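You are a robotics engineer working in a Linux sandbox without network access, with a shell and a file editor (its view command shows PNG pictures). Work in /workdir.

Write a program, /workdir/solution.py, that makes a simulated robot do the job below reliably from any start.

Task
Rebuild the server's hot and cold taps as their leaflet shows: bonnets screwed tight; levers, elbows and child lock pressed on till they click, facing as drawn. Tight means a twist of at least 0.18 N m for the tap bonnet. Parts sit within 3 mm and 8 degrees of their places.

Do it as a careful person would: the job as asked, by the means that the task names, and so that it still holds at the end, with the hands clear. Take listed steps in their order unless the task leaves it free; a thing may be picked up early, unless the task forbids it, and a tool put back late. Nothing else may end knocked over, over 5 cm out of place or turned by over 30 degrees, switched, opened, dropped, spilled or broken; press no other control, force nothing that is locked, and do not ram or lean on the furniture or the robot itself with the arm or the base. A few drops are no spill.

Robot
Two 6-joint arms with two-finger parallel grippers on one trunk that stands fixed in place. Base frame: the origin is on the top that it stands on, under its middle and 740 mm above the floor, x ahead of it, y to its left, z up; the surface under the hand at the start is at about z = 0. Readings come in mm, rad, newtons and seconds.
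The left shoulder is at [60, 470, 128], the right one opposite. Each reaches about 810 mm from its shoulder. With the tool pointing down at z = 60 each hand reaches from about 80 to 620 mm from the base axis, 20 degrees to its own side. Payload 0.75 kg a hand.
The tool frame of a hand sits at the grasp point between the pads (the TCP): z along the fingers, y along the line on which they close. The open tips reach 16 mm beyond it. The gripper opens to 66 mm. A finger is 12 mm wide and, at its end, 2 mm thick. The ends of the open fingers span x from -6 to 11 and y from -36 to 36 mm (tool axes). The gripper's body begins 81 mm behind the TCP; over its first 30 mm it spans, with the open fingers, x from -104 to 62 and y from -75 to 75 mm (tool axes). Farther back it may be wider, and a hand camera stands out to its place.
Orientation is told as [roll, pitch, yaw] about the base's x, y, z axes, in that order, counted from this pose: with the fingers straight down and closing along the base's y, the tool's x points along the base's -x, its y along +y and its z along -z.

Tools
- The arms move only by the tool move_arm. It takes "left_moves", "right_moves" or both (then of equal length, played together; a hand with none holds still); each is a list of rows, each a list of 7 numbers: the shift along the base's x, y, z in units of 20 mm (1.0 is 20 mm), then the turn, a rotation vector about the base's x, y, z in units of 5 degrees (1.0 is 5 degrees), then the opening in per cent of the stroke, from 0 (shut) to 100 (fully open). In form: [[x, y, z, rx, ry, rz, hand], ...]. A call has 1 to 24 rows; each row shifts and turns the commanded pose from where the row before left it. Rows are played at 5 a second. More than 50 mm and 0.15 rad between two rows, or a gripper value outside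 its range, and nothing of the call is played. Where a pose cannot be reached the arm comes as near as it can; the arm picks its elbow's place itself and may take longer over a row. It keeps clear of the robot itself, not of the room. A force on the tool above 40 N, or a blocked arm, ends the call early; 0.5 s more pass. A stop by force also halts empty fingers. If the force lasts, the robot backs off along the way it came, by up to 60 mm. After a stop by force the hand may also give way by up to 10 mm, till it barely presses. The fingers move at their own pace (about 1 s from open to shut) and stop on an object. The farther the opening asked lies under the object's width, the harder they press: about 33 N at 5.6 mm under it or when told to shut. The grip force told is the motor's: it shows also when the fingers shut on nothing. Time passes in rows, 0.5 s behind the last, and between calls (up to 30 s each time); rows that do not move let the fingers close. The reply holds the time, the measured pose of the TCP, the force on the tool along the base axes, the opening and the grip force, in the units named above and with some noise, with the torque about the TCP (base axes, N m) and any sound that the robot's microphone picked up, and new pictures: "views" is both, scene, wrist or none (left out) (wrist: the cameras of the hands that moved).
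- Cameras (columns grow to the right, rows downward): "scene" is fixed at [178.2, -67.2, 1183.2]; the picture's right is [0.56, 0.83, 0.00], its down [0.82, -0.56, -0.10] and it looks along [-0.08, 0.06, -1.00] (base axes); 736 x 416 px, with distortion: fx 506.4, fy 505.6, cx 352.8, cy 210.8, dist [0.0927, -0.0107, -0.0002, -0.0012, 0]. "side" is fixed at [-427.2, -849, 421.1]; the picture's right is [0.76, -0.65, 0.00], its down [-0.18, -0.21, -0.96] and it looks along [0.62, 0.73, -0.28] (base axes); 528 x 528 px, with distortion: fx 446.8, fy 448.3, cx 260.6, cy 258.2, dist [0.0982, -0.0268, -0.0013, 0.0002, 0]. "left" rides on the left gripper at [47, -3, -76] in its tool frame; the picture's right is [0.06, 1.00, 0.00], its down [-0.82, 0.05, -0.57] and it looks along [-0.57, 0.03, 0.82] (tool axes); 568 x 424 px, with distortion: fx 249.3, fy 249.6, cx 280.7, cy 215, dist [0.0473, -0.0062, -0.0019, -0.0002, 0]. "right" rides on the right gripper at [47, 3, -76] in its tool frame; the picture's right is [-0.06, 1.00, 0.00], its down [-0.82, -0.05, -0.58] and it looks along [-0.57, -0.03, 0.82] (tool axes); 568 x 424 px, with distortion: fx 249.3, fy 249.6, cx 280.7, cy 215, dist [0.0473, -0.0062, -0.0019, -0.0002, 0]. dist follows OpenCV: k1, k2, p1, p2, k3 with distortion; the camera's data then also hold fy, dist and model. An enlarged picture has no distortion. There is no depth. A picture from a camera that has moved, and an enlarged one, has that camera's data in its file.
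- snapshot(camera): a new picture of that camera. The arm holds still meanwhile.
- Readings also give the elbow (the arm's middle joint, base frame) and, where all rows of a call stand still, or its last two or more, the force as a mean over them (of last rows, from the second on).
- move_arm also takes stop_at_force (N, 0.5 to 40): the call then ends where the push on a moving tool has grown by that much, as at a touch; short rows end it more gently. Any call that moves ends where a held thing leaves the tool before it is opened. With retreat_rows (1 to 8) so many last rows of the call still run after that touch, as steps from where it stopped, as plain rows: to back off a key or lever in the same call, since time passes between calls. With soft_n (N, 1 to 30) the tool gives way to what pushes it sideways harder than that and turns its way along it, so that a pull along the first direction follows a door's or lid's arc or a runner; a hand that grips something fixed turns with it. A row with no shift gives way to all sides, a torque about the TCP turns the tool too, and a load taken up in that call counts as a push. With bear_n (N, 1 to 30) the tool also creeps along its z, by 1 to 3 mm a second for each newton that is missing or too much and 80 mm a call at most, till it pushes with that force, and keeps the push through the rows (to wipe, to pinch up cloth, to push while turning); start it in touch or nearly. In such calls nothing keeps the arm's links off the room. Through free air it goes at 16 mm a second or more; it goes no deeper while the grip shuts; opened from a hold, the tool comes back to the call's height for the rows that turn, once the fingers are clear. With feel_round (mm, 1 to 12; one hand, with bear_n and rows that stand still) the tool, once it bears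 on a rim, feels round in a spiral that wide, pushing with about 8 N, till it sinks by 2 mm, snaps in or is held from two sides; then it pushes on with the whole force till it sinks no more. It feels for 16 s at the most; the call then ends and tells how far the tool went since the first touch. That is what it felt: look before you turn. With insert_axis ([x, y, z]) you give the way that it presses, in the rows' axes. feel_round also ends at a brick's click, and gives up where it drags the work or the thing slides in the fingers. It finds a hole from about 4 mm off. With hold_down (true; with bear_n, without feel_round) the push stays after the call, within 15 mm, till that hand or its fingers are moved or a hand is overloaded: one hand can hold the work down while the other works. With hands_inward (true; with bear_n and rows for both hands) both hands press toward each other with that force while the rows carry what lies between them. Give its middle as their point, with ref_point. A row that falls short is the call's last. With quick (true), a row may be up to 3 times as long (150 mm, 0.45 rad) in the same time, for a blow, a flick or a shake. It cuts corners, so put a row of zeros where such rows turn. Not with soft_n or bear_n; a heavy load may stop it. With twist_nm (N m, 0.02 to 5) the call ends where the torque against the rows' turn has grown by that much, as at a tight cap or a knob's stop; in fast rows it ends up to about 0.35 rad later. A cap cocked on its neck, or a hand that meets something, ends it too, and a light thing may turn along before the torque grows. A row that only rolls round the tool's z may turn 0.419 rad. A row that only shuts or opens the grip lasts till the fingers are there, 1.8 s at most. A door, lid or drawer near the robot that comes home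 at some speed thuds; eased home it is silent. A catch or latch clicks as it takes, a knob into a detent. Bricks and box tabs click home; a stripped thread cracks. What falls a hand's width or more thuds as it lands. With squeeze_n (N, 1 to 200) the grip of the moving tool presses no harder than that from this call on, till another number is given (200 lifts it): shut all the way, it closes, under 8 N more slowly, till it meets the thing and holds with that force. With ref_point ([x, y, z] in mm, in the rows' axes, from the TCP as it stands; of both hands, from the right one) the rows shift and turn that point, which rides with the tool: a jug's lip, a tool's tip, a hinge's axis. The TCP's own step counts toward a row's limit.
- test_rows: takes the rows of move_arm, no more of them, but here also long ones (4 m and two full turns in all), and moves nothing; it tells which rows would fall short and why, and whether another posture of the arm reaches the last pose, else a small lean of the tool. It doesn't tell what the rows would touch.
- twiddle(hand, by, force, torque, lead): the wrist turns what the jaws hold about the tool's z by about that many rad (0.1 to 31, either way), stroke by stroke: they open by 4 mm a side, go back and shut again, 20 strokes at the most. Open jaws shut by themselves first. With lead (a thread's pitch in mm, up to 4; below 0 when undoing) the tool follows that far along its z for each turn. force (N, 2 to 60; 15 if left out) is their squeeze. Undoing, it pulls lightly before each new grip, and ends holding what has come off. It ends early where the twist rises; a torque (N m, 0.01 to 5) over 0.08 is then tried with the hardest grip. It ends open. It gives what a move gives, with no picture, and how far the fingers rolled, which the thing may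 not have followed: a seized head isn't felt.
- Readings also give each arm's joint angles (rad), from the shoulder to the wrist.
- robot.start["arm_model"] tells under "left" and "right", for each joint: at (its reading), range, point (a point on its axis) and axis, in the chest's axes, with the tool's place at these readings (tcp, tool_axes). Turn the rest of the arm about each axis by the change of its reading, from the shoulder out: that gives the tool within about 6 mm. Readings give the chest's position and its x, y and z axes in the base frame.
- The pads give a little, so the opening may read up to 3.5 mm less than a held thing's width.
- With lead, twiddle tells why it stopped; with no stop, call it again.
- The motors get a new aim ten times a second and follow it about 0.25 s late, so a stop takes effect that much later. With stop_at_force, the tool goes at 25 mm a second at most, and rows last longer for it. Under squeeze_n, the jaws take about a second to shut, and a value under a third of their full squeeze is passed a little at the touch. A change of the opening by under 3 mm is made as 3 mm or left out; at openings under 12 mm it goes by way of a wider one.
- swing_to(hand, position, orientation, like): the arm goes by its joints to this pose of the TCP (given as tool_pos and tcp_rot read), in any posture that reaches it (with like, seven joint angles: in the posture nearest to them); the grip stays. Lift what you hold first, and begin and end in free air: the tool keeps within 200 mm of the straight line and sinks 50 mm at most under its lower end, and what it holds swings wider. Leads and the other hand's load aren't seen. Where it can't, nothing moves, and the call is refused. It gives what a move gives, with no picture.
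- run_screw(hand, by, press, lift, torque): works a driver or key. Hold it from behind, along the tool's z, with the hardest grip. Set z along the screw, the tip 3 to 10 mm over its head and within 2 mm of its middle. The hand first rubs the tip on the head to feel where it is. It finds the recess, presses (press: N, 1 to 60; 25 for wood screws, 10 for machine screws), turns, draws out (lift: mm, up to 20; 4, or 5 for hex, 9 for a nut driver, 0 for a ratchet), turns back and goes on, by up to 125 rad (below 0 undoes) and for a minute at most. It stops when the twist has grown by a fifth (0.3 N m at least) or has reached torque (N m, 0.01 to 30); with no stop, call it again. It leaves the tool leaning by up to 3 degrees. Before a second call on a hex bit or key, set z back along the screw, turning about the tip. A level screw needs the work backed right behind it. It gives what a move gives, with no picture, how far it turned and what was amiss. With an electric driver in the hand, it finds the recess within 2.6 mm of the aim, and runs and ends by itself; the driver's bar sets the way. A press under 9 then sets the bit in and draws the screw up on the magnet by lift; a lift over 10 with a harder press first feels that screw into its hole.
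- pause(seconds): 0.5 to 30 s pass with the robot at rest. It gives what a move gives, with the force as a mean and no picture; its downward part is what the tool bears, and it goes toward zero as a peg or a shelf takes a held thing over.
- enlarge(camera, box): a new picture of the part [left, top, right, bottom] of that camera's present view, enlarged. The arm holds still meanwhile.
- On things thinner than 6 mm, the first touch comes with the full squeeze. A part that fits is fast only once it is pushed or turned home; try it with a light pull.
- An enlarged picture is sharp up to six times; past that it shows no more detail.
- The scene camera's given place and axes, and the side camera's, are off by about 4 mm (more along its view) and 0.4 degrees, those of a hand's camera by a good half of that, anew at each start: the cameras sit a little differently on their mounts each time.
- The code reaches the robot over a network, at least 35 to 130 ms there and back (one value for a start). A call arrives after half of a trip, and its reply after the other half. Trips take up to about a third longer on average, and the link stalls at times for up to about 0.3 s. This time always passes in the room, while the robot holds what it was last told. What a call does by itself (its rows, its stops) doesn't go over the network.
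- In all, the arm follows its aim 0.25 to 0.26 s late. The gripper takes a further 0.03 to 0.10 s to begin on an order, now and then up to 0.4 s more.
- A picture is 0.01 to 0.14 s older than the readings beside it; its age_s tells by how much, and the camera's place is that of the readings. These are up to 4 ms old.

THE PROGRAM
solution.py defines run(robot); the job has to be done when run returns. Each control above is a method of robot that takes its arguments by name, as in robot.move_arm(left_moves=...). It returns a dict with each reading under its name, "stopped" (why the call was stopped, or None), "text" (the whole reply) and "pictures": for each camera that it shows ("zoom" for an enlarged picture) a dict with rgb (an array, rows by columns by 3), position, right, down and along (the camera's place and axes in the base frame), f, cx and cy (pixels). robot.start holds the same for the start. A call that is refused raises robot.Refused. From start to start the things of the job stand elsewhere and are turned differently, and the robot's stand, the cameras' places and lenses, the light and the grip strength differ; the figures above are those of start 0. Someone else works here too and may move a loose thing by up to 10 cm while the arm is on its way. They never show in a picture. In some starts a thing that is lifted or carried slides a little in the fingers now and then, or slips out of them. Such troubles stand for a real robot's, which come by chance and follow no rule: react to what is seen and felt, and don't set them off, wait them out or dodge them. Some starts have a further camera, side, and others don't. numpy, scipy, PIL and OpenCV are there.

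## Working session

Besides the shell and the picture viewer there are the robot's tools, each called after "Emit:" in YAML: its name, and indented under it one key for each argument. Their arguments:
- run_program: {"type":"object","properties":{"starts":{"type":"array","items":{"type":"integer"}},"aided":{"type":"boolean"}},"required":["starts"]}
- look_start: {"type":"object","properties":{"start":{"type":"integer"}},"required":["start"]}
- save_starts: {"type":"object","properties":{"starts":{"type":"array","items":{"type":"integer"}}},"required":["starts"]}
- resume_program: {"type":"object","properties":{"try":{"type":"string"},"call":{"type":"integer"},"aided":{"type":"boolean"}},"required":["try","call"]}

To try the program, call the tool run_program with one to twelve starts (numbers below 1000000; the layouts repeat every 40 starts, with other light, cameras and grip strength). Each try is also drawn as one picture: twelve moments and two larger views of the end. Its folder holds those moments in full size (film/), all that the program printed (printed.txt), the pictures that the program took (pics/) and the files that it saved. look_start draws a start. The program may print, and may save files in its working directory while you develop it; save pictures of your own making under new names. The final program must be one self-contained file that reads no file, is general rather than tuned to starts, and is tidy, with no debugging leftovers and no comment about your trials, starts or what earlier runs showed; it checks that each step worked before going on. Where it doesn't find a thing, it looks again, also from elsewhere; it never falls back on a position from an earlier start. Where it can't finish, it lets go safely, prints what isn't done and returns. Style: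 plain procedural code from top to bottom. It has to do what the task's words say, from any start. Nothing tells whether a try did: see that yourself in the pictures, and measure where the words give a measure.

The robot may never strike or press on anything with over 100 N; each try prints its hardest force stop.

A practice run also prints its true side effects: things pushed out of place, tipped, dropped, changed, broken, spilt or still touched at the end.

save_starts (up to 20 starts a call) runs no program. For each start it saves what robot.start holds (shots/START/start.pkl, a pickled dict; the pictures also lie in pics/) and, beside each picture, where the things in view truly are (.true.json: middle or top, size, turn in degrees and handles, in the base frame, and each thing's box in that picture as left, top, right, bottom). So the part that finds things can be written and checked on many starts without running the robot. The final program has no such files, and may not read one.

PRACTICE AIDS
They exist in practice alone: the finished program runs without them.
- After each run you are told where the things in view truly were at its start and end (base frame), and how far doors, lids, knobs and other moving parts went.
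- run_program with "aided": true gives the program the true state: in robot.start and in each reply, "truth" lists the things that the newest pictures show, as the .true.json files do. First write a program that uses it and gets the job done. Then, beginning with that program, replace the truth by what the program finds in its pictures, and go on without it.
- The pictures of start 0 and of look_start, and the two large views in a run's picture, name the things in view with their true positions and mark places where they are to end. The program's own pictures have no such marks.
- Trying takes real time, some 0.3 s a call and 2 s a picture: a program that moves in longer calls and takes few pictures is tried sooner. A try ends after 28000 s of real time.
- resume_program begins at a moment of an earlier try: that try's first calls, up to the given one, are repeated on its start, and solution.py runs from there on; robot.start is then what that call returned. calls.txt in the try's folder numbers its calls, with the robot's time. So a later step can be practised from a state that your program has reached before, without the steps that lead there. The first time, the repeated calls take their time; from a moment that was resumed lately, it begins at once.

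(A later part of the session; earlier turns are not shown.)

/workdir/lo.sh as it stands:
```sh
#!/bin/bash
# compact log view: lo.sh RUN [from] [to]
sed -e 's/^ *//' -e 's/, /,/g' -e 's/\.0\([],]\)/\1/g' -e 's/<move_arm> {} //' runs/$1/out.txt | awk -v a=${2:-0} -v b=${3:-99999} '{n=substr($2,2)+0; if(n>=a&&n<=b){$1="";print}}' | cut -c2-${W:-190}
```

Emit:
run_program:
  starts: [1067,1070,1071,1072,1073,1075,1079,1065,1068,1069,1074,1076]
  aided: true

```text
start 1067: the program ran to its end; ended at 1241 s after 834 calls; force stops 0; side effects: none; picture: runs/061_start1067/film.png
truly, at the start (base frame, mm): valve cup middle [439.0, 426.0, 10.0], turned 107.0 degrees; valve stem middle [450.0, 276.0, 26.0], turned 151.0 degrees; valve spring middle [429.0, 191.0, 8.0], turned -79.0 degrees; sealing ring middle [365.0, 323.0, 21.0], turned -90.0 degrees; valve cup middle [155.0, -103.0, 10.0], turned 28.0 degrees; valve stem middle [305.0, -50.0, 30.0], turned 90.0 degrees; valve spring middle [236.0, -392.0, 8.0], turned -175.0 degrees; sealing ring middle [317.0, -239.0, 21.0], turned -100.0 degrees; tap bonnet middle [216.0, 66.0, 12.0], turned -97.0 degrees; red tap lever middle [231.0, -44.0, 13.0], turned -168.0 degrees; inlet elbow middle [301.0, 291.0, 8.0], turned 154.0 degrees; tap bonnet middle [411.0, -250.0, 12.0], turned 55.0 degrees; blue tap lever middle [436.0, 82.0, 10.0], turned 77.0 degrees; inlet elbow middle [166.0, -11.0, 8.0], turned -143.0 degrees; child lock button middle [431.0, -153.0, 7.0], turned 147.0 degrees; tap parts block middle [325.0, -192.0, 10.0], turned -100.0 degrees
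truly, at the end (base frame, mm): valve cup middle [292.0, 88.0, 60.0], turned 56.0 degrees; valve stem middle [292.0, -8.0, 82.0], turned 121.0 degrees; sealing ring middle [292.0, 88.0, 69.0], turned -120.0 degrees; valve cup middle [292.0, -8.0, 60.0], turned 11.0 degrees; valve stem middle [292.0, 88.0, 82.0], turned 104.0 degrees; valve spring middle [292.0, -7.0, 81.0], turned -139.0 degrees; sealing ring middle [292.0, -7.0, 69.0], turned -80.0 degrees; tap bonnet middle [292.0, 88.0, 83.0], turned -52.0 degrees; red tap lever middle [271.0, 88.0, 108.0], turned -91.0 degrees; inlet elbow middle [364.0, 88.0, 78.0], turned -90.0 degrees; tap bonnet middle [292.0, -8.0, 83.0], turned 27.0 degrees; blue tap lever middle [272.0, -8.0, 104.0], turned -91.0 degrees; inlet elbow middle [364.0, -9.0, 78.0], turned -93.0 degrees; child lock button middle [292.0, 88.0, 121.0], turned 136.0 degrees; tap parts block middle [365.0, 275.0, 10.0], turned -90.0 degrees; tap parts block middle [325.0, -192.0, 10.0], turned -100.0 degrees
Both taps are rebuilt.

start 1070: the program ran to its end; ended at 1592 s after 1024 calls; force stops 0; side effects: none; picture: runs/061_start1070/film.png
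truly, at the start (base frame, mm): valve cup middle [366.0, 135.0, 10.0], turned -50.0 degrees; valve stem middle [96.0, 69.0, 26.0], turned 138.0 degrees; valve spring middle [215.0, 140.0, 8.0], turned 148.0 degrees; sealing ring middle [302.0, 297.0, 21.0], turned -74.0 degrees; valve cup middle [287.0, -237.0, 10.0], turned 84.0 degrees; valve stem middle [258.0, -288.0, 26.0], turned 74.0 degrees; valve spring middle [387.0, -89.0, 8.0], turned -12.0 degrees; sealing ring middle [398.0, -302.0, 21.0], turned -78.0 degrees; tap bonnet middle [165.0, 321.0, 12.0], turned 108.0 degrees; red tap lever middle [148.0, -133.0, 13.0], turned 98.0 degrees; inlet elbow middle [386.0, 68.0, 8.0], turned 88.0 degrees; tap bonnet middle [366.0, -9.0, 12.0], turned 132.0 degrees; blue tap lever middle [137.0, -35.0, 10.0], turned -157.0 degrees; inlet elbow middle [260.0, -173.0, 8.0], turned 46.0 degrees; child lock button middle [326.0, -373.0, 7.0], turned -27.0 degrees; tap leaflet middle [528.0, 74.0, 133.0], turned -94.0 degrees
truly, at the end (base frame, mm): valve cup middle [242.0, 38.0, 60.0], turned -68.0 degrees; valve stem middle [242.0, 38.0, 82.0], turned -177.0 degrees; valve spring middle [241.0, 37.0, 81.0], turned 143.0 degrees; sealing ring middle [242.0, 38.0, 69.0], turned -93.0 degrees; valve cup middle [242.0, -59.0, 60.0], turned 99.0 degrees; valve stem middle [242.0, -58.0, 82.0], turned 91.0 degrees; valve spring middle [241.0, -58.0, 81.0], turned -1.0 degrees; sealing ring middle [242.0, -58.0, 69.0], turned -42.0 degrees; tap bonnet middle [242.0, 38.0, 83.0], turned 50.0 degrees; red tap lever middle [222.0, 38.0, 108.0], turned -90.0 degrees; inlet elbow middle [314.0, -58.0, 78.0], turned -88.0 degrees; tap bonnet middle [242.0, -58.0, 83.0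], turned 162.0 degrees; blue tap lever middle [221.0, -58.0, 104.0], turned -91.0 degrees; inlet elbow middle [314.0, 38.0, 78.0], turned -90.0 degrees; child lock button middle [242.0, 38.0, 121.0], turned 19.0 degrees; tap parts block middle [315.0, 251.0, 10.0], turned -74.0 degrees
Both taps are rebuilt.

start 1071: the program ran to its end; ended at 1532 s after 1035 calls; force stops 1, the hardest at 40 N; side effects: none; picture: runs/061_start1071/film.png
truly, at the start (base frame, mm): valve cup middle [238.0, -54.0, 10.0], turned 171.0 degrees; valve stem middle [436.0, 2.0, 26.0], turned -47.0 degrees; valve spring middle [437.0, 225.0, 8.0], turned 43.0 degrees; sealing ring middle [365.0, 302.0, 21.0], turned -91.0 degrees; valve cup middle [461.0, 106.0, 10.0], turned -14.0 degrees; valve stem middle [147.0, 56.0, 26.0], turned -76.0 degrees; valve spring middle [264.0, -329.0, 8.0], turned -138.0 degrees; sealing ring middle [364.0, -269.0, 21.0], turned -83.0 degrees; tap bonnet middle [162.0, 253.0, 12.0], turned 132.0 degrees; red tap lever middle [437.0, 61.0, 13.0], turned -84.0 degrees; inlet elbow middle [213.0, 334.0, 8.0], turned -98.0 degrees; tap bonnet middle [446.0, -113.0, 12.0], turned -48.0 degrees; blue tap lever middle [177.0, -11.0, 10.0], turned 175.0 degrees; inlet elbow middle [255.0, -167.0, 8.0], turned 147.0 degrees; child lock button middle [147.0, -156.0, 7.0], turned 54.0 degrees; tap parts block middle [358.0, -222.0, 10.0], turned -83.0 degrees
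truly, at the end (base frame, mm): valve cup middle [292.0, -8.0, 60.0], turned 169.0 degrees; valve stem middle [292.0, -7.0, 82.0], turned -52.0 degrees; valve spring middle [291.0, 89.0, 81.0], turned 6.0 degrees; sealing ring middle [292.0, 88.0, 69.0], turned -105.0 degrees; valve cup middle [292.0, 88.0, 60.0], turned -31.0 degrees; valve stem middle [292.0, 88.0, 82.0], turned -72.0 degrees; valve spring middle [292.0, -6.0, 81.0], turned -90.0 degrees; sealing ring middle [292.0, -8.0, 69.0], turned -36.0 degrees; tap bonnet middle [292.0, 88.0, 83.0], turned 135.0 degrees; red tap lever middle [272.0, 89.0, 108.0], turned -92.0 degrees; inlet elbow middle [364.0, 88.0, 78.0], turned -88.0 degrees; tap bonnet middle [292.0, -8.0, 83.0], turned -33.0 degrees; blue tap lever middle [271.0, -8.0, 104.0], turned -89.0 degrees; inlet elbow middle [364.0, -8.0, 78.0], turned -90.0 degrees; child lock button middle [292.0, 88.0, 121.0], turned 52.0 degrees; tap parts block middle [364.0, 254.0, 10.0], turned -91.0 degrees
Both taps are rebuilt.

start 1072: the program ran to its end; ended at 1404 s after 914 calls; force stops 0; side effects: none; picture: runs/061_start1072/film.png
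truly, at the start (base frame, mm): valve cup middle [437.0, 230.0, 10.0], turned -59.0 degrees; valve stem middle [288.0, 25.0, 30.0], turned -41.0 degrees; valve spring middle [349.0, 192.0, 8.0], turned -78.0 degrees; sealing ring middle [374.0, 351.0, 21.0], turned -94.0 degrees; valve cup middle [447.0, 99.0, 10.0], turned -74.0 degrees; valve stem middle [478.0, -73.0, 26.0], turned 26.0 degrees; valve spring middle [347.0, -345.0, 8.0], turned -141.0 degrees; sealing ring middle [328.0, -275.0, 21.0], turned -80.0 degrees; tap bonnet middle [268.0, 388.0, 12.0], turned -115.0 degrees; red tap lever middle [288.0, -114.0, 13.0], turned -78.0 degrees; inlet elbow middle [115.0, 209.0, 8.0], turned -90.0 degrees; tap bonnet middle [446.0, -231.0, 12.0], turned 140.0 degrees; blue tap lever middle [135.0, 56.0, 10.0], turned 92.0 degrees; inlet elbow middle [460.0, 0.0, 8.0], turned 97.0 degrees; child lock button middle [189.0, 123.0, 7.0], turned -163.0 degrees; tap parts block middle [319.0, -228.0, 10.0], turned -80.0 degrees
truly, at the end (base frame, mm): valve cup middle [292.0, -8.0, 60.0], turned -87.0 degrees; valve stem middle [292.0, 88.0, 82.0], turned 45.0 degrees; valve spring middle [291.0, 89.0, 81.0], turned 81.0 degrees; sealing ring middle [292.0, 89.0, 69.0], turned -123.0 degrees; valve cup middle [292.0, 88.0, 60.0], turned -82.0 degrees; valve stem middle [291.0, -8.0, 82.0], turned 42.0 degrees; valve spring middle [292.0, -8.0, 81.0], turned -108.0 degrees; sealing ring middle [291.0, -8.0, 69.0], turned -53.0 degrees; tap bonnet middle [292.0, 88.0, 83.0], turned -146.0 degrees; red tap lever middle [272.0, 88.0, 108.0], turned -90.0 degrees; inlet elbow middle [364.0, -9.0, 78.0], turned -94.0 degrees; tap bonnet middle [292.0, -8.0,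 83.0], turned 168.0 degrees; blue tap lever middle [272.0, -7.0, 104.0], turned -92.0 degrees; inlet elbow middle [364.0, 88.0, 78.0], turned -89.0 degrees; child lock button middle [292.0, 88.0, 121.0], turned -179.0 degrees; tap parts block middle [371.0, 303.0, 10.0], turned -94.0 degrees
Both taps are rebuilt.

start 1073: the program ran to its end; ended at 1598 s after 1037 calls; force stops 0; side effects: none; picture: runs/061_start1073/film.png
truly, at the start (base frame, mm): valve cup middle [380.0, 318.0, 10.0], turned 172.0 degrees; valve stem middle [205.0, -87.0, 26.0], turned -54.0 degrees; valve spring middle [121.0, 244.0, 8.0], turned 113.0 degrees; sealing ring middle [374.0, 200.0, 21.0], turned -94.0 degrees; valve cup middle [100.0, -39.0, 10.0], turned 24.0 degrees; valve stem middle [248.0, -205.0, 26.0], turned 4.0 degrees; valve spring middle [431.0, -161.0, 8.0], turned 136.0 degrees; sealing ring middle [416.0, -335.0, 21.0], turned -65.0 degrees; tap bonnet middle [425.0, -43.0, 12.0], turned -126.0 degrees; red tap lever middle [95.0, -302.0, 13.0], turned 63.0 degrees; inlet elbow middle [235.0, 132.0, 8.0], turned 96.0 degrees; tap bonnet middle [175.0, 45.0, 12.0], turned -147.0 degrees; blue tap lever middle [212.0, 216.0, 10.0], turned -52.0 degrees; inlet elbow middle [187.0, -157.0, 8.0], turned 75.0 degrees; child lock button middle [244.0, -321.0, 7.0], turned -56.0 degrees; tap parts block middle [371.0, 152.0, 10.0], turned -94.0 degrees
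truly, at the end (base frame, mm): valve cup middle [292.0, -12.0, 60.0], turned 140.0 degrees; valve stem middle [291.0, -108.0, 82.0], turned -77.0 degrees; valve spring middle [292.0, -11.0, 81.0], turned 116.0 degrees; sealing ring middle [292.0, -11.0, 69.0], turned -110.0 degrees; valve cup middle [292.0, -108.0, 60.0], turned -56.0 degrees; valve stem middle [291.0, -12.0, 82.0], turned 4.0 degrees; valve spring middle [291.0, -107.0, 81.0], turned 170.0 degrees; sealing ring middle [291.0, -108.0, 69.0], turned -18.0 degrees; tap bonnet middle [292.0, -12.0, 83.0], turned -111.0 degrees; red tap lever middle [271.0, -12.0, 108.0], turned -91.0 degrees; inlet elbow middle [364.0, -108.0, 78.0], turned -91.0 degrees; tap bonnet middle [292.0, -108.0, 83.0], turned -163.0 degrees; blue tap lever middle [271.0, -108.0, 104.0], turned -90.0 degrees; inlet elbow middle [364.0, -12.0, 78.0], turned -90.0 degrees; child lock button middle [292.0, -12.0, 122.0], turned -41.0 degrees; tap parts block middle [396.0, -292.0, 10.0], turned -65.0 degrees
Both taps are rebuilt.

start 1075: the program ran to its end; ended at 488 s after 251 calls; force stops 0; side effects: none; picture: runs/061_start1075/film.png
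truly, at the start (base frame, mm): valve cup middle [444.0, 57.0, 10.0], turned -58.0 degrees; valve stem middle [464.0, 2.0, 26.0], turned -176.0 degrees; valve spring middle [315.0, 9.0, 12.0], turned 77.0 degrees; sealing ring middle [376.0, 206.0, 21.0], turned -101.0 degrees; valve cup middle [349.0, -427.0, 10.0], turned -164.0 degrees; valve stem middle [152.0, -250.0, 26.0], turned 168.0 degrees; valve spring middle [314.0, -238.0, 8.0], turned -174.0 degrees; sealing ring middle [257.0, -374.0, 21.0], turned -78.0 degrees; tap bonnet middle [225.0, 202.0, 12.0], turned 155.0 degrees; red tap lever middle [428.0, -218.0, 13.0], turned -109.0 degrees; inlet elbow middle [192.0, 28.0, 8.0], turned -27.0 degrees; tap bonnet middle [17.0, -315.0, 12.0], turned -122.0 degrees; blue tap lever middle [180.0, 328.0, 10.0], turned 14.0 degrees; inlet elbow middle [179.0, -90.0, 8.0], turned 150.0 degrees; child lock button middle [85.0, -315.0, 7.0], turned 156.0 degrees; tap parts block middle [366.0, 159.0, 10.0], turned -101.0 degrees
truly, at the end (base frame, mm): valve cup middle [444.0, 57.0, 10.0], turned -58.0 degrees; valve stem middle [464.0, 2.0, 26.0], turned -176.0 degrees; valve spring middle [315.0, 9.0, 12.0], turned 77.0 degrees; sealing ring middle [376.0, 206.0, 21.0], turned -101.0 degrees; valve cup middle [349.0, -427.0, 10.0], turned -164.0 degrees; valve stem middle [152.0, -250.0, 26.0], turned 168.0 degrees; valve spring middle [314.0, -238.0, 8.0], turned -174.0 degrees; sealing ring middle [257.0, -374.0, 21.0], turned -78.0 degrees; tap bonnet middle [225.0, 202.0, 12.0], turned 155.0 degrees; red tap lever middle [428.0, -218.0, 13.0], turned -109.0 degrees; inlet elbow middle [192.0, 28.0, 8.0], turned -27.0 degrees; tap bonnet middle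 [17.0, -315.0, 12.0], turned -122.0 degrees; blue tap lever middle [180.0, 328.0, 10.0], turned 14.0 degrees; inlet elbow middle [179.0, -90.0, 8.0], turned 150.0 degrees; child lock button middle [85.0, -315.0, 7.0], turned 156.0 degrees; tap parts block middle [247.0, -327.0, 10.0], turned -78.0 degrees
^^^^
RuntimeError: dev: search too long

start 1079: the program ran to its end; ended at 963 s after 487 calls; force stops 0; side effects: none; picture: runs/061_start1079/film.png
truly, at the start (base frame, mm): valve cup middle [60.0, 181.0, 10.0], turned -175.0 degrees; valve stem middle [222.0, 376.0, 26.0], turned -100.0 degrees; valve spring middle [135.0, 141.0, 8.0], turned -179.0 degrees; sealing ring middle [285.0, 312.0, 21.0], turned -78.0 degrees; valve cup middle [286.0, -124.0, 10.0], turned -8.0 degrees; valve stem middle [381.0, 38.0, 30.0], turned -131.0 degrees; valve spring middle [243.0, -121.0, 8.0], turned -97.0 degrees; sealing ring middle [365.0, -243.0, 21.0], turned -90.0 degrees; tap bonnet middle [402.0, 251.0, 12.0], turned -177.0 degrees; red tap lever middle [455.0, -328.0, 13.0], turned 130.0 degrees; inlet elbow middle [453.0, 402.0, 8.0], turned -174.0 degrees; tap bonnet middle [101.0, -286.0, 12.0], turned 102.0 degrees; blue tap lever middle [119.0, 42.0, 10.0], turned 41.0 degrees; inlet elbow middle [245.0, 58.0, 10.0], turned -170.0 degrees; child lock button middle [212.0, 3.0, 7.0], turned 170.0 degrees; tap parts block middle [295.0, 265.0, 10.0], turned -78.0 degrees
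truly, at the end (base frame, mm): valve cup middle [292.0, 88.0, 60.0], turned -148.0 degrees; valve stem middle [292.0, 89.0, 82.0], turned -132.0 degrees; valve spring middle [135.0, 141.0, 8.0], turned -179.0 degrees; sealing ring middle [285.0, 312.0, 21.0], turned -78.0 degrees; valve cup middle [292.0, -8.0, 60.0], turned -14.0 degrees; valve stem middle [381.0, 38.0, 30.0], turned -131.0 degrees; valve spring middle [243.0, -121.0, 8.0], turned -97.0 degrees; sealing ring middle [365.0, -243.0, 21.0], turned -90.0 degrees; tap bonnet middle [402.0, 251.0, 12.0], turned -177.0 degrees; red tap lever middle [455.0, -328.0, 13.0], turned 130.0 degrees; inlet elbow middle [453.0, 402.0, 8.0], turned -174.0 degrees; tap bonnet middle [101.0, -286.0, 12.0], turned 102.0 degrees; blue tap lever middle [119.0, 42.0, 10.0], turned 41.0 degrees; inlet elbow middle [245.0, 58.0, 10.0], turned -170.0 degrees; child lock button middle [212.0, 3.0, 7.0], turned 170.0 degrees; tap parts block middle [295.0, 265.0, 10.0], turned -78.0 degrees
^^^^
RuntimeError: dev: search too long

start 1065: the program ran to its end; ended at 1425 s after 935 calls; force stops 0; side effects: none; picture: runs/061_start1065/film.png
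truly, at the start (base frame, mm): valve cup middle [74.0, 159.0, 10.0], turned -91.0 degrees; valve stem middle [388.0, 183.0, 26.0], turned -140.0 degrees; valve spring middle [169.0, 234.0, 8.0], turned 22.0 degrees; sealing ring middle [289.0, 359.0, 21.0], turned -96.0 degrees; valve cup middle [385.0, -372.0, 10.0], turned -46.0 degrees; valve stem middle [219.0, -231.0, 26.0], turned -17.0 degrees; valve spring middle [109.0, 103.0, 8.0], turned 138.0 degrees; sealing ring middle [387.0, -267.0, 21.0], turned -117.0 degrees; tap bonnet middle [440.0, 191.0, 12.0], turned -129.0 degrees; red tap lever middle [205.0, -82.0, 13.0], turned -15.0 degrees; inlet elbow middle [144.0, 154.0, 8.0], turned -66.0 degrees; tap bonnet middle [236.0, -279.0, 12.0], turned -98.0 degrees; blue tap lever middle [171.0, 358.0, 10.0], turned -6.0 degrees; inlet elbow middle [208.0, 132.0, 8.0], turned 104.0 degrees; child lock button middle [450.0, -55.0, 7.0], turned -3.0 degrees; tap parts block middle [409.0, -224.0, 10.0], turned -117.0 degrees
truly, at the end (base frame, mm): valve cup middle [292.0, 89.0, 60.0], turned -63.0 degrees; valve stem middle [292.0, 88.0, 82.0], turned -150.0 degrees; valve spring middle [293.0, 89.0, 81.0], turned 29.0 degrees; sealing ring middle [292.0, 89.0, 69.0], turned -127.0 degrees; valve cup middle [292.0, -8.0, 60.0], turned -11.0 degrees; valve stem middle [291.0, -8.0, 82.0], turned -18.0 degrees; valve spring middle [292.0, -9.0, 81.0], turned 162.0 degrees; sealing ring middle [292.0, -8.0, 69.0], turned -72.0 degrees; tap bonnet middle [292.0, 88.0, 83.0], turned -164.0 degrees; red tap lever middle [272.0, 87.0, 108.0], turned -88.0 degrees; inlet elbow middle [364.0, 88.0, 78.0], turned -91.0 degrees; tap bonnet middle [292.0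, -8.0, 83.0], turned -94.0 degrees; blue tap lever middle [272.0, -8.0, 104.0], turned -91.0 degrees; inlet elbow middle [364.0, -8.0, 78.0], turned -91.0 degrees; child lock button middle [292.0, 88.0, 121.0], turned 25.0 degrees; tap parts block middle [283.0, 312.0, 10.0], turned -95.0 degrees
Both taps are rebuilt.

start 1068: the program ran to its end; ended at 1319 s after 900 calls; force stops 0; side effects: none; picture: runs/061_start1068/film.png
truly, at the start (base frame, mm): valve cup middle [317.0, 204.0, 10.0], turned -70.0 degrees; valve stem middle [203.0, 165.0, 26.0], turned -93.0 degrees; valve spring middle [420.0, 321.0, 8.0], turned 113.0 degrees; sealing ring middle [389.0, 238.0, 21.0], turned -60.0 degrees; valve cup middle [195.0, -166.0, 10.0], turned 20.0 degrees; valve stem middle [472.0, -37.0, 26.0], turned 105.0 degrees; valve spring middle [154.0, -86.0, 8.0], turned 129.0 degrees; sealing ring middle [349.0, -344.0, 21.0], turned -109.0 degrees; tap bonnet middle [255.0, 196.0, 12.0], turned 58.0 degrees; red tap lever middle [213.0, -320.0, 13.0], turned 45.0 degrees; inlet elbow middle [171.0, -7.0, 8.0], turned 71.0 degrees; tap bonnet middle [122.0, -258.0, 12.0], turned -170.0 degrees; blue tap lever middle [263.0, -15.0, 10.0], turned -46.0 degrees; inlet elbow middle [498.0, -258.0, 8.0], turned 49.0 degrees; child lock button middle [302.0, -439.0, 7.0], turned 134.0 degrees; tap parts block middle [413.0, 197.0, 10.0], turned -60.0 degrees
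truly, at the end (base frame, mm): valve cup middle [342.0, -12.0, 60.0], turned -85.0 degrees; valve stem middle [343.0, -12.0, 82.0], turned -102.0 degrees; sealing ring middle [341.0, -12.0, 69.0], turned -30.0 degrees; valve cup middle [342.0, -108.0, 60.0], turned 8.0 degrees; valve stem middle [341.0, -109.0, 82.0], turned 124.0 degrees; valve spring middle [342.0, -109.0, 81.0], turned 103.0 degrees; sealing ring middle [341.0, -108.0, 69.0], turned -61.0 degrees; tap bonnet middle [342.0, -12.0, 83.0], turned 57.0 degrees; red tap lever middle [322.0, -8.0, 108.0], turned -102.0 degrees; inlet elbow middle [414.0, -108.0, 78.0], turned -89.0 degrees; tap bonnet middle [342.0, -108.0, 83.0], turned 153.0 degrees; blue tap lever middle [263.0, -15.0, 10.0], turned -46.0 degrees; inlet elbow middle [414.0, -12.0, 78.0], turned -90.0 degrees; child lock button middle [302.0, -439.0, 7.0], turned 134.0 degrees; tap parts block middle [365.0, -299.0, 10.0], turned -109.0 degrees
The red lever would not go home. Not done: red lever, blue lever, lock

start 1069: the program ran to its end; ended at 823 s after 494 calls; force stops 0; side effects: none; picture: runs/061_start1069/film.png
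truly, at the start (base frame, mm): valve cup middle [297.0, 280.0, 10.0], turned -84.0 degrees; valve stem middle [277.0, -129.0, 26.0], turned -148.0 degrees; valve spring middle [358.0, 146.0, 8.0], turned 99.0 degrees; sealing ring middle [226.0, 289.0, 21.0], turned -93.0 degrees; valve cup middle [191.0, -406.0, 10.0], turned -167.0 degrees; valve stem middle [277.0, -172.0, 26.0], turned -105.0 degrees; valve spring middle [206.0, -171.0, 8.0], turned -81.0 degrees; sealing ring middle [263.0, -334.0, 21.0], turned -106.0 degrees; tap bonnet middle [337.0, -10.0, 12.0], turned 58.0 degrees; red tap lever middle [130.0, -265.0, 13.0], turned 120.0 degrees; inlet elbow middle [14.0, 250.0, 8.0], turned 124.0 degrees; tap bonnet middle [353.0, -105.0, 12.0], turned -102.0 degrees; blue tap lever middle [27.0, 96.0, 10.0], turned -173.0 degrees; inlet elbow middle [50.0, -66.0, 8.0], turned 176.0 degrees; child lock button middle [-89.0, -215.0, 7.0], turned -162.0 degrees; tap leaflet middle [502.0, -67.0, 133.0], turned -86.0 degrees
truly, at the end (base frame, mm): valve cup middle [192.0, 37.0, 60.0], turned -110.0 degrees; valve stem middle [193.0, -59.0, 82.0], turned -148.0 degrees; valve spring middle [192.0, 39.0, 81.0], turned 84.0 degrees; sealing ring middle [192.0, 38.0, 69.0], turned -109.0 degrees; valve cup middle [192.0, -58.0, 60.0], turned -110.0 degrees; valve stem middle [192.0, 38.0, 82.0], turned -87.0 degrees; valve spring middle [192.0, -59.0, 81.0], turned -67.0 degrees; sealing ring middle [182.0, -474.0, 3.0], turned -108.0 degrees; tap bonnet middle [337.0, -10.0, 12.0], turned 58.0 degrees; red tap lever middle [130.0, -265.0, 13.0], turned 120.0 degrees; inlet elbow middle [14.0, 250.0, 8.0], turned 124.0 degrees; tap bonnet middle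 [353.0, -105.0, 12.0], turned -102.0 degrees; blue tap lever middle [27.0, 96.0, 10.0], turned -173.0 degrees; inlet elbow middle [50.0, -66.0, 8.0], turned 176.0 degrees; child lock button middle [-89.0, -215.0, 7.0], turned -162.0 degrees; tap parts block middle [277.0, -287.0, 10.0], turned -107.0 degrees
The ring would not go home. Not done: ring, bonnet, elbow, red lever, blue lever, lock

start 1074: the program ran to its end; ended at 1449 s after 976 calls; force stops 0; side effects: none; picture: runs/061_start1074/film.png
truly, at the start (base frame, mm): valve cup middle [170.0, 39.0, 10.0], turned 102.0 degrees; valve stem middle [125.0, -44.0, 26.0], turned 81.0 degrees; valve spring middle [323.0, -58.0, 12.0], turned -79.0 degrees; sealing ring middle [384.0, 187.0, 21.0], turned -64.0 degrees; valve cup middle [241.0, -88.0, 10.0], turned 119.0 degrees; valve stem middle [196.0, -477.0, 26.0], turned 148.0 degrees; valve spring middle [415.0, -44.0, 8.0], turned -34.0 degrees; sealing ring middle [329.0, -330.0, 21.0], turned -99.0 degrees; tap bonnet middle [209.0, 188.0, 12.0], turned -104.0 degrees; red tap lever middle [441.0, -165.0, 13.0], turned 56.0 degrees; inlet elbow middle [161.0, -90.0, 8.0], turned 147.0 degrees; tap bonnet middle [470.0, -47.0, 12.0], turned 78.0 degrees; blue tap lever middle [379.0, 271.0, 10.0], turned -99.0 degrees; inlet elbow middle [337.0, -458.0, 8.0], turned 103.0 degrees; child lock button middle [175.0, -266.0, 7.0], turned 155.0 degrees; tap parts block middle [405.0, 143.0, 10.0], turned -64.0 degrees
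truly, at the end (base frame, mm): valve cup middle [292.0, -108.0, 60.0], turned 77.0 degrees; valve stem middle [292.0, -12.0, 82.0], turned 68.0 degrees; valve spring middle [292.0, -107.0, 81.0], turned -97.0 degrees; sealing ring middle [292.0, -12.0, 69.0], turned -49.0 degrees; valve cup middle [292.0, -12.0, 60.0], turned 99.0 degrees; valve stem middle [292.0, -107.0, 82.0], turned -150.0 degrees; valve spring middle [291.0, -12.0, 81.0], turned -10.0 degrees; sealing ring middle [292.0, -107.0, 69.0], turned -56.0 degrees; tap bonnet middle [292.0, -12.0, 83.0], turned -133.0 degrees; red tap lever middle [271.0, -12.0, 108.0], turned -90.0 degrees; inlet elbow middle [364.0, -108.0, 78.0], turned -91.0 degrees; tap bonnet middle [292.0, -108.0, 83.0], turned 79.0 degrees; blue tap lever middle [271.0, -108.0, 104.0], turned -90.0 degrees; inlet elbow middle [364.0, -12.0, 78.0], turned -92.0 degrees; child lock button middle [292.0, -12.0, 121.0], turned 163.0 degrees; tap parts block middle [336.0, -282.0, 10.0], turned -99.0 degrees
Both taps are rebuilt.

start 1076: the program ran to its end; ended at 1511 s after 982 calls; force stops 0; side effects: none; picture: runs/061_start1076/film.png
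truly, at the start (base frame, mm): valve cup middle [274.0, 206.0, 10.0], turned 77.0 degrees; valve stem middle [431.0, 317.0, 26.0], turned -19.0 degrees; valve spring middle [157.0, 365.0, 8.0], turned 152.0 degrees; sealing ring middle [353.0, 298.0, 21.0], turned -83.0 degrees; valve cup middle [448.0, 52.0, 10.0], turned 144.0 degrees; valve stem middle [418.0, -111.0, 26.0], turned 177.0 degrees; valve spring middle [189.0, -281.0, 8.0], turned 96.0 degrees; sealing ring middle [310.0, -259.0, 21.0], turned -89.0 degrees; tap bonnet middle [333.0, 384.0, 12.0], turned -69.0 degrees; red tap lever middle [442.0, -26.0, 13.0], turned 57.0 degrees; inlet elbow middle [45.0, 270.0, 8.0], turned 174.0 degrees; tap bonnet middle [219.0, 111.0, 12.0], turned 149.0 degrees; blue tap lever middle [436.0, 112.0, 10.0], turned -127.0 degrees; inlet elbow middle [60.0, -151.0, 8.0], turned 176.0 degrees; child lock button middle [313.0, -364.0, 7.0], turned 81.0 degrees; tap parts block middle [358.0, 251.0, 10.0], turned -83.0 degrees
truly, at the end (base frame, mm): valve cup middle [292.0, 88.0, 60.0], turned 55.0 degrees; valve stem middle [292.0, 89.0, 82.0], turned -78.0 degrees; valve spring middle [292.0, 88.0, 81.0], turned 141.0 degrees; sealing ring middle [292.0, 87.0, 69.0], turned -86.0 degrees; valve cup middle [292.0, -9.0, 60.0], turned 112.0 degrees; valve stem middle [292.0, -8.0, 82.0], turned -170.0 degrees; valve spring middle [291.0, -8.0, 81.0], turned 94.0 degrees; sealing ring middle [292.0, -8.0, 69.0], turned -44.0 degrees; tap bonnet middle [292.0, 88.0, 83.0], turned -108.0 degrees; red tap lever middle [272.0, 87.0, 108.0], turned -88.0 degrees; inlet elbow middle [364.0, 88.0, 78.0], turned -90.0 degrees; tap bonnet middle [292.0, -8.0, 83.0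], turned 76.0 degrees; blue tap lever middle [272.0, -7.0, 104.0], turned -93.0 degrees; inlet elbow middle [364.0, -8.0, 78.0], turned -92.0 degrees; child lock button middle [292.0, 88.0, 121.0], turned 125.0 degrees; tap parts block middle [358.0, 251.0, 10.0], turned -83.0 degrees
Both taps are rebuilt.
```

```bash
cd /workdir && echo "--1075" && W=200 ./lo.sh 061_start1075 | head -60
```

```text
--1075
#32 CALIB True [297.8,-58.2,0] [[-1.1,0.7,-0.5,4.2,-0.9,3.3],[-0.4,0.7,-0.7,0.9,-0.9,3.3]]
#54 closer spring[160,-241,7] q0.50 -> ['spring[319,-236,7] q0.79'] pic1
#179 left hand out of reach,approached as far as the arm can: row 7 (row 7: the arm would meet the robot's body; short by 5.0 mm and 0.0 rad)
#184 left hand out of reach,approached as far as the arm can: row 1 (row 1: the arm would meet the robot's body; short by 5.0 mm and 0.0 rad)
#192 left hand out of reach,approached as far as the arm can: row 1 (row 1: the arm would meet the robot's body; short by 6.0 mm and 0.0 rad)
#194 left hand out of reach,approached as far as the arm can: row 1 (row 1: the arm would meet the robot's body; short by 6.0 mm and 0.017 rad)
#202 REFUSED swing_to it found no way there; nothing moved
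#203 left hand out of reach,approached as far as the arm can: row 1 (row 1: the arm would meet the robot's body; short by 9.0 mm and 0.0 rad)
#204 REFUSED swing_to it found no way there; nothing moved
#205 left hand out of reach,approached as far as the arm can: row 1 (row 1: the arm would meet the robot's body; short by 7.0 mm and 0.017 rad)
#209 REFUSED swing_to it found no way there; nothing moved
#210 left hand out of reach,approached as far as the arm can: row 1 (row 1: the arm would meet the robot's body; short by 7.0 mm and 0.017 rad)
#214 REFUSED swing_to it found no way there; nothing moved
#215 left hand out of reach,approached as far as the arm can: row 1 (row 1: the arm would meet the robot's body; short by 7.0 mm and 0.017 rad)
#219 REFUSED swing_to it found no way there; nothing moved
#220 left hand out of reach,approached as far as the arm can: row 1 (row 1: the arm would meet the robot's body; short by 7.0 mm and 0.017 rad)
#227 left hand out of reach,approached as far as the arm can: row 1 (row 1: the arm would meet the robot's body; short by 8.0 mm and 0.017 rad)
#228 REFUSED swing_to it found no way there; nothing moved
#229 left hand out of reach,approached as far as the arm can: row 1 (row 1: the arm would meet the robot's body; short by 7.0 mm and 0.017 rad)
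#233 REFUSED swing_to it found no way there; nothing moved
#234 left hand out of reach,approached as far as the arm can: row 1 (row 1: the arm would meet the robot's body; short by 7.0 mm and 0.017 rad)
#242 REFUSED swing_to it found no way there; nothing moved
#243 left hand out of reach,approached as far as the arm can: row 1 (row 1: the arm would meet the robot's body; short by 7.0 mm and 0.0 rad)
#244 REFUSED swing_to it found no way there; nothing moved
#245 left hand out of reach,approached as far as the arm can: row 1 (row 1: the arm would meet the robot's body; short by 7.0 mm and 0.017 rad)
#246 REFUSED swing_to it found no way there; nothing moved
#247 left hand out of reach,approached as far as the arm can: row 1 (row 1: the arm would meet the robot's body; short by 6.0 mm and 0.017 rad)
#248 REFUSED swing_to it found no way there; nothing moved
#249 left hand out of reach,approached as far as the arm can: row 1 (row 1: the arm would meet the robot's body; short by 7.0 mm and 0.017 rad)
#250 REFUSED swing_to it found no way there; nothing moved
#251 left hand out of reach,approached as far as the arm can: row 1 (row 1: the arm would meet the robot's body; short by 7.0 mm and 0.017 rad)
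#251 DEV ABORT
#251 END cpu 100
```

```bash
cd /workdir && echo "--1079" && W=200 ./lo.sh 061_start1079 | grep -v "held\|  look\|^#[0-9]* look\|grip w" | head -80
```

```text
--1079
#32 CALIB True [293.7,39.7,0] [[1.1,-0.1,0.3,-1.9,0.1,-5.3],[-1.1,0.2,-0.3,2.1,1.3,1.5]]
#54 closer stem[260,-73,26] q0.58 -> ['stem[224,373,26] q0.85','stem[354,-255,34] q0.54'] pic1
#57 closer stem[354,-255,34] q0.54 -> ['stem[224,373,26] q0.85'] pic2
#86 SEARCHED all missing [] []
#86 STEP cup cpu 54
#86 == cup[286,-123,10] q1.00n side -1 right cost 0.5 0.0 sort [0,0,0] q [1,0.4,1.8,-0,1,-0.1]
#105 lowered True us q0.74 [-0.7,0.5,0.5] from [-0.4,-0.1,0.4] to [-0.5,-0.7,0.5] dF [0,0,1] w15.8 lean 0
#111 INSPECT cup -1 True q0.70 col0.93 [-0.7,-0.2,1.5] tilt0 turn0 us q0.82 [-0.2,0.6,0.7] pic8 TRUE [292,-8] z[50,70] yaw-14 tilt0
#116 closer cup[63,180,10] q0.86 -> ['cup[60,178,10] q1.05n'] pic9
#116 == cup[60,178,10] q1.05n side 1 left cost 0.5 0.0 sort [0,0,0] q [-1.6,0,2.3,0,0.9,-0]
#135 lowered True us q0.69 [-0.5,-0.2,0.4] from [0.1,-0.3,0.3] to [0.9,0.4,-0.3] dF [2,-3,0] w16.8 lean 0
#141 INSPECT cup 1 True q0.70 col0.90 [-0,0,0.9] tilt0 turn0 us q0.78 [-0.5,-0.3,1] pic15 TRUE [292,88] z[50,70] yaw-148 tilt0
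#141 STEP stem cpu 60
#144 closer stem[224,373,26] q0.85 -> ['stem[384,149,26] q0.76n','stem[221,375,26] q0.95n'] pic16
#144 == stem[221,375,26] q0.95n side 1 left cost 0.2 0.1 sort [0,0,0] q [-0.5,-0.3,2.6,0,0.9,-0]
#164 lowered True us q0.73 [-0.8,-0.3,0.2] from [0,0.2,-0.5] to [0.7,0.3,-0.3] dF [0,0,0] w5.0 lean 0
#170 INSPECT stem 1 True q0.71 col1.00 [0.5,0.7,0.2] tilt0 turn0 us q0.78 [-0.5,-0.2,0.4] pic23 TRUE [292,89] z[56,108] yaw-132 tilt0
#170 == stem[384,149,26] q0.76n side -1 left cost 0.4 0.3 sort [0,0,0] q [-0.8,0.5,1.5,-0,1.2,1.1]
#183 NOT HELD q0.34 w0.0 d [0,-0,-0] [0,0,0] pic26 TRUE [381,38] z[4,56] yaw-131 tilt0
#183 PUT BACK stem
#187 MOVE FAILED
#187 STRAYS stem
#193 INSPECT stem -1 False q1.00 col1.00 [-0,0,0] tilt0 turn0 us q0.77 [0.2,-0,-0.2] pic27 TRUE [292,89] z[56,108] yaw-132 tilt0
#196 closer stem[384,151,26] q1.00 -> [] pic28
#196 STRAYS stem
#204 INSPECT stem -1 False q1.00 col1.00 [-0,0,0] tilt0 turn0 us q0.76 [-0.6,0.6,0.3] pic29 TRUE [292,89] z[56,108] yaw-132 tilt0
#226 closer stem[261,-74,26] q0.50 -> ['stem[354,-255,34] q0.50'] pic30
#229 closer stem[354,-255,34] q0.50 -> [] pic31
#249 SEARCHED ['stem'] missing [] ['stem[261,-68,26] q0.70n']
#249 == stem[261,-68,26] q0.70n side -1 right cost 0.1 0.0 sort [0,0,0] q [1.1,0.4,1.6,0,1.1,0]
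#255 MOVE FAILED
#258 closer stem[262,-70,26] q0.70 -> [] pic34
#258 STRAYS stem
#267 INSPECT stem -1 False q1.00 col0.82 [-0,0,0] tilt0 turn0 us q0.81 [0.6,-1,0] pic35 TRUE [292,89] z[56,108] yaw-132 tilt0
#290 closer stem[261,-73,26] q0.50 -> ['stem[354,-255,34] q0.50'] pic36
#293 closer stem[354,-255,34] q0.50 -> [] pic37
#301 SEARCHED ['stem'] missing [] ['stem[261,150,26] q0.72n']
#301 == stem[261,150,26] q0.72n side -1 left cost 0.1 0.0 sort [0,0,0] q [-1,0.2,1.9,0,1,0]
#307 MOVE FAILED
#310 closer stem[261,151,26] q0.72 -> [] pic40
#310 STRAYS stem
#319 INSPECT stem -1 False q1.00 col1.00 [-0,0,0] tilt0 turn0 us q0.78 [-0.1,0.9,0.6] pic41 TRUE [292,89] z[56,108] yaw-132 tilt0
#341 closer stem[261,-74,26] q0.50 -> ['stem[354,-255,34] q0.50'] pic42
#344 closer stem[354,-255,34] q0.50 -> [] pic43
#369 closer stem[371,-118,6] q0.50 up-0.1 -> [] pic44
#487 DEV ABORT
#487 END cpu 263
```

```bash
cd /workdir && echo "--1068" && W=200 ./lo.sh 061_start1068 | sed -n '/STEP red lever/,$p' | head -70; echo "--1069"; W=200 ./lo.sh 061_start1069 | sed -n '/STEP ring/,$p' | head -90
```

```text
--1068
#799 STEP red lever cpu 181
#802 closer red lever[210,-319,13] q0.92 -> ['red lever[212,-321,13] q1.06n'] pic118
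#802 == red lever[212,-321,13] q1.06n side 1 right cost 0.9 0.5 sort [0,0,0] q [0.9,-0.2,2.5,-0,0.8,-1.2]
#805 look True q0.89 col1.00 d [0.2,0.3,0.7] pic119
#807 look True q0.87 col1.00 d [-0.2,0,0.1] pic120
#810 grip w20.5 f12.0 miss [1.3,1]
#813 held q0.88 w20.5 d [0.2,0.1,-0.6] [0,0,-1] pic121
#817 held q0.90 w20.5 d [-0,-0.1,-0] [0,0,0] pic122
#819 held q0.88 w20.5 d [0,0.1,0] [0,0,0] pic123
#824 lowered True us q0.79 [-0.3,-0,0.4] from [-0.3,0.4,0.8] to [-1,-0.2,1] dF [-2,-3,-3] w20.1 lean 0
#830 INSPECT red lever 1 True q0.70 col1.00 [-0.8,2.1,-1.2] tilt5 turn9 us q0.70 [0.1,-0.1,-0] pic124 TRUE [319,-14] z[86,127] yaw-82 tilt14
#835 down on red lever right h7.8 roll-49 True us q0.83 [0.1,-0.1,0.3]
#838 twist -49..-59 lag 0.009 w21.4 [0.05,-0.08,0.01] [0.5,0.2,-1.7]
#844 INSPECT red lever 1 True q0.70 col0.99 [-0.6,1.1,0.1] tilt2 turn-3 us q0.70 [0.1,-0,0.7] pic125 TRUE [318,-9] z[85,127] yaw-98 tilt15
#851 down on red lever right h9.1 roll-62 True us q0.79 [-0.1,0.2,0.9]
#859 INSPECT red lever 1 True q0.70 col0.97 [-0,1.6,0.3] tilt1 turn0 us q0.71 [0.1,-0.2,-0] pic126 TRUE [318,-10] z[84,128] yaw-94 tilt17
#869 down on red lever right h22.8 roll0 True us q0.78 [-0.1,-0.4,0.8]
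#871 play True tipz 114.9 [-2.8,-4.5,-5.3]
#872 play True tipz 115.6 [-2.4,-2.2,-2.9]
#873 heard: snap
#873 play True tipz 117.8 [-3.2,-7.3,-5.9]
#874 PRESSED red lever True clicked True
#877 INSPECT red lever 1 True q0.86 col1.00 [-0.2,0.1,-1] tilt0 turn-12 us q0.67 [0.2,0.5,-0.1] pic127 TRUE [322,-8] z[95,121] yaw-102 tilt0
#877 FASTEN FAILED red lever 1
#880 INSPECT red lever 1 True q0.87 col1.00 [-0.2,0.2,-1] tilt0 turn-12 us q0.72 [0.1,0.4,0.9] pic128 TRUE [322,-8] z[95,121] yaw-102 tilt0
#883 INSPECT red lever 1 True q0.87 col1.00 [-0.2,0.2,-1.1] tilt0 turn-12 us q0.73 [0,-0.1,0.2] pic129 TRUE [322,-8] z[95,121] yaw-102 tilt0
#883 FASTEN FAILED red lever 1
#886 INSPECT red lever 1 True q0.87 col1.00 [-0.2,0.2,-1] tilt0 turn-12 us q0.72 [-0.4,-0.5,-1] pic130 TRUE [322,-8] z[95,121] yaw-102 tilt0
#889 INSPECT red lever 1 True q0.86 col1.00 [-0.2,0.2,-1.1] tilt0 turn-12 us q0.72 [-0.2,-0.2,-0.1] pic131 TRUE [322,-8] z[95,121] yaw-102 tilt0
#889 FASTEN FAILED red lever 1
#892 INSPECT red lever 1 True q0.86 col1.00 [-0.2,0.1,-1] tilt0 turn-12 us q0.72 [0.1,0.1,0.7] pic132 TRUE [322,-8] z[95,121] yaw-102 tilt0
#895 INSPECT red lever 1 True q0.87 col1.00 [-0.2,0.2,-1] tilt0 turn-12 us q0.72 [0.1,0.1,-0.3] pic133 TRUE [322,-8] z[95,121] yaw-102 tilt0
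#895 FASTEN FAILED red lever 1
#898 INSPECT red lever 1 True q0.85 col1.00 [-0.2,0.2,-1] tilt0 turn-12 us q0.72 [-0,0,0.6] pic134 TRUE [322,-8] z[95,121] yaw-102 tilt0
#898 ASSEMBLED The red lever would not go home.
#900 END cpu 199
--1069
#236 STEP ring cpu 67
#241 closer ring[229,288,20] q0.84 -> ['ring[270,-333,20] q0.82','ring[228,289,21] q1.04n'] pic44
#241 == ring[228,289,21] q1.04n side 1 left cost 3.3 0.9 sort [0,0,0] q [-0.8,-0.1,2.4,0,0.8,0]
#244 look True q0.84 col1.00 d [0.3,0.3,0.4] pic45
#246 look True q0.84 col1.00 d [0.1,0.3,-0.3] pic46
#249 grip w4.3 f10.6 miss [0.5,0.2]
#252 held q0.85 w4.3 d [0.4,0.3,0.2] [0,0,0] pic47
#255 held q0.74 w4.3 d [-0,-0,0.1] [0,0,0] pic48
#257 held q0.75 w4.3 d [-0,0,-0.1] [0,0,0] pic49
#259 held q0.71 w4.3 d [-0,-0,0.1] [0,0,0] pic50
#266 ring at [0.4,-0,0.2] lean 5 w4.3 us q0.82 [-0.1,-0.2,0.2]
#272 INSPECT ring 1 True q0.78 col0.97 [0,0.4,-0.8] tilt0 turn0 us q0.76 [-0.5,-0.3,0.2] pic51 TRUE [192,38] z[66,71] yaw-109 tilt0
#278 closer ring[270,-333,20] q0.82 -> ['ring[268,-333,21] q0.98n'] pic52
#278 == ring[268,-333,21] q0.98n side -1 right cost 3.4 1.0 sort [0,0,0] q [0.6,-0.1,2.4,-0,0.8,0.1]
#281 look True q0.71 col1.00 d [-0.2,-0.3,0.1] pic53
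#283 look True q0.72 col1.00 d [-0.2,-0.3,0.1] pic54
#290 grip w4.1 f10.1 miss [0.6,0.5]
#293 held q0.83 w4.3 d [-0.6,0.3,0.4] [0,0,0] pic55
#295 heard: thud | stopped in row 16 (right hand): the held thing left the tool [cmd=meas]
#296 NOT HELD q0.25 w0.0 d [-0,0,0] [0,0,0] pic56 TRUE [192,38] z[66,71] yaw-109 tilt0
#296 PUT BACK ring
#301 MOVE FAILED
#301 STRAYS ring
#307 INSPECT ring -1 False q1.00 col0.00 [0,0,0] tilt0 turn0 us q0.80 [0.1,0.3,0.7] pic57 TRUE [192,38] z[66,71] yaw-109 tilt0
#310 closer ring[268,-334,21] q1.00 -> [] pic58
#310 STRAYS ring
#316 INSPECT ring -1 False q1.00 col0.00 [0,0,0] tilt0 turn0 us q0.86 [-0.5,0.6,0.7] pic59 TRUE [192,38] z[66,71] yaw-109 tilt0
#334 SEARCHED ['ring'] missing [] ['ring[190,-474,2] q0.76']
#337 closer ring[190,-474,2] q0.76 -> ['ring[187,-473,3] q0.93n'] pic60
#337 == ring[187,-473,3] q0.93n side -1 right cost 5.2 2.7 sort [0,0,0] q [0.1,-0.5,2.8,-0,0.8,0.6]
#339 right hand out of reach,approached as far as the arm can: row 8 (row 8: the arm would meet the robot's body; short by 8.0 mm and 0.0 rad)
#341 MOVE FAILED
#344 closer ring[187,-473,3] q0.93 -> ['ring[187,-473,3] q0.91n'] pic61
#344 == ring[187,-473,3] q0.91n side -1 right cost 7.8 3.5 sort [0,8,0] q [0.1,-0.4,2.7,0,0.9,0.1]
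#347 look True q0.77 col0.96 d [-0.2,-0.6,0.1] pic62
#348 right hand out of reach,approached as far as the arm can: row 7 (row 7: the arm would meet the robot's body; short by 6.0 mm and 0.0 rad)
#350 MOVE FAILED
#353 closer ring[187,-473,3] q0.91 -> ['ring[187,-473,3] q0.93n'] pic63
#353 == ring[187,-473,3] q0.93n side -1 right cost 9.1 4.9 sort [0,-8,0] q [0,-0.4,2.7,-0.1,0.9,2.5]
#355 right hand out of reach,approached as far as the arm can: row 22 (row 22: the arm would meet the robot's body; short by 7.0 mm and 0.0 rad)
#357 MOVE FAILED
#360 closer ring[187,-473,3] q0.93 -> ['ring[187,-473,3] q0.91n'] pic64
#360 == ring[187,-473,3] q0.91n side -1 right cost 10.1 5.8 sort [0,8,0] q [-0.1,-0.4,2.7,0.1,0.9,0.8]
#362 right hand out of reach,approached as far as the arm can: row 8 (row 8: the arm would meet the robot's body; short by 7.0 mm and 0.0 rad)
#364 MOVE FAILED
#367 closer ring[187,-473,3] q0.91 -> ['ring[187,-473,3] q0.90n'] pic65
#367 == ring[187,-473,3] q0.90n side -1 right cost 13.1 7.0 sort [0,15,0] q [0.2,-0.3,2.7,-0.1,1,-0.2]
#369 right hand out of reach,approached as far as the arm can: row 11 (row 11: the arm would meet the robot's body; short by 7.0 mm and 0.0 rad)
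#371 MOVE FAILED
#374 closer ring[187,-473,3] q0.90 -> ['ring[187,-473,3] q0.93n'] pic66
#374 == ring[187,-473,3] q0.93n side -1 right cost 25.2 22.7 sort [0,0,0] q [0.1,-0.5,2.8,-0,0.8,0.6]
#376 right hand out of reach,approached as far as the arm can: row 8 (row 8: the arm would meet the robot's body; short by 5.0 mm and 0.0 rad)
#378 MOVE FAILED
#381 closer ring[187,-473,3] q0.93 -> ['ring[187,-472,3] q0.90n'] pic67
#381 == ring[187,-472,3] q0.90n side -1 right cost 27.7 23.4 sort [0,8,0] q [0.1,-0.4,2.7,0,0.9,0.1]
#384 look True q0.79 col0.97 d [-0.7,-0.6,-0.1] pic68
#385 right hand out of reach,approached as far as the arm can: row 9 (row 9: the arm would meet the robot's body; short by 6.0 mm and 0.0 rad)
#387 MOVE FAILED
#390 closer ring[187,-473,3] q0.90 -> ['ring[187,-473,3] q0.93n'] pic69
#390 == ring[187,-473,3] q0.93n side -1 right cost 29.3 25.0 sort [0,-8,0] q [0,-0.4,2.7,-0.1,0.9,2.5]
#392 right hand out of reach,approached as far as the arm can: row 23 (row 23: the arm would meet the robot's body; short by 6.0 mm and 0.0 rad)
#394 MOVE FAILED
#397 closer ring[187,-473,3] q0.93 -> ['ring[187,-473,3] q0.90n'] pic70
#397 == ring[187,-473,3] q0.90n side -1 right cost 30.3 26.0 sort [0,8,0] q [-0.1,-0.4,2.7,0.1,0.9,0.8]
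#399 right hand out of reach,approached as far as the arm can: row 8 (row 8: the arm would meet the robot's body; short by 6.0 mm and 0.0 rad)
#401 MOVE FAILED
#404 closer ring[187,-473,3] q0.90 -> ['ring[187,-473,3] q0.90n'] pic71
#404 == ring[187,-473,3] q0.90n side -1 right cost 33.4 27.2 sort [0,15,0] q [0.2,-0.3,2.7,-0.1,1,-0.2]
#406 right hand out of reach,approached as far as the arm can: row 12 (row 12: the arm would meet the robot's body; short by 12.0 mm and 0.0 rad)
#408 MOVE FAILED
#411 closer ring[187,-473,3] q0.90 -> ['ring[187,-473,3] q0.93n'] pic72
#411 == ring[187,-473,3] q0.93n side -1 right cost 45.2 42.8 sort [0,0,0] q [0.1,-0.5,2.8,-0,0.8,0.6]
#413 right hand out of reach,approached as far as the arm can: row 8 (row 8: the arm would meet the robot's body; short by 4.0 mm and 0.0 rad)
#415 MOVE FAILED
#418 closer ring[187,-473,3] q0.93 -> ['ring[187,-472,3] q0.90n'] pic73
#418 == ring[187,-472,3] q0.90n side -1 right cost 47.9 43.6 sort [0,8,0] q [0.1,-0.4,2.7,0,0.9,0.1]
#421 look True q0.79 col0.96 d [0.4,-0.6,-0] pic74
#422 right hand out of reach,approached as far as the arm can: row 9 (row 9: the arm would meet the robot's body; short by 5.0 mm and 0.0 rad)
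#424 MOVE FAILED
#427 closer ring[187,-473,3] q0.90 -> ['ring[187,-473,3] q0.92n'] pic75
#427 == ring[187,-473,3] q0.92n side -1 right cost 49.3 45.0 sort [0,-8,0] q [0,-0.4,2.7,-0.1,0.9,2.5]
#429 right hand out of reach,approached as far as the arm can: row 23 (row 23: the arm would meet the robot's body; short by 9.0 mm and 0.0 rad)
#431 MOVE FAILED
#434 closer ring[187,-473,3] q0.92 -> ['ring[187,-472,3] q0.91n'] pic76
#434 == ring[187,-472,3] q0.91n side -1 right cost 50.6 46.3 sort [0,8,0] q [-0.1,-0.4,2.7,0.1,0.9,0.8]
#436 right hand out of reach,approached as far as the arm can: row 8 (row 8: the arm would meet the robot's body; short by 6.0 mm and 0.0 rad)
#438 MOVE FAILED
#441 closer ring[187,-472,3] q0.91 -> ['ring[187,-472,3] q0.90n'] pic77
#441 == ring[187,-472,3] q0.90n side -1 right cost 50.6 44.5 sort [0,15,0] q [0.2,-0.3,2.7,-0.1,1,-0.2]
#443 right hand out of reach,approached as far as the arm can: row 12 (row 12: the arm would meet the robot's body; short by 13.0 mm and 0.0 rad)
```

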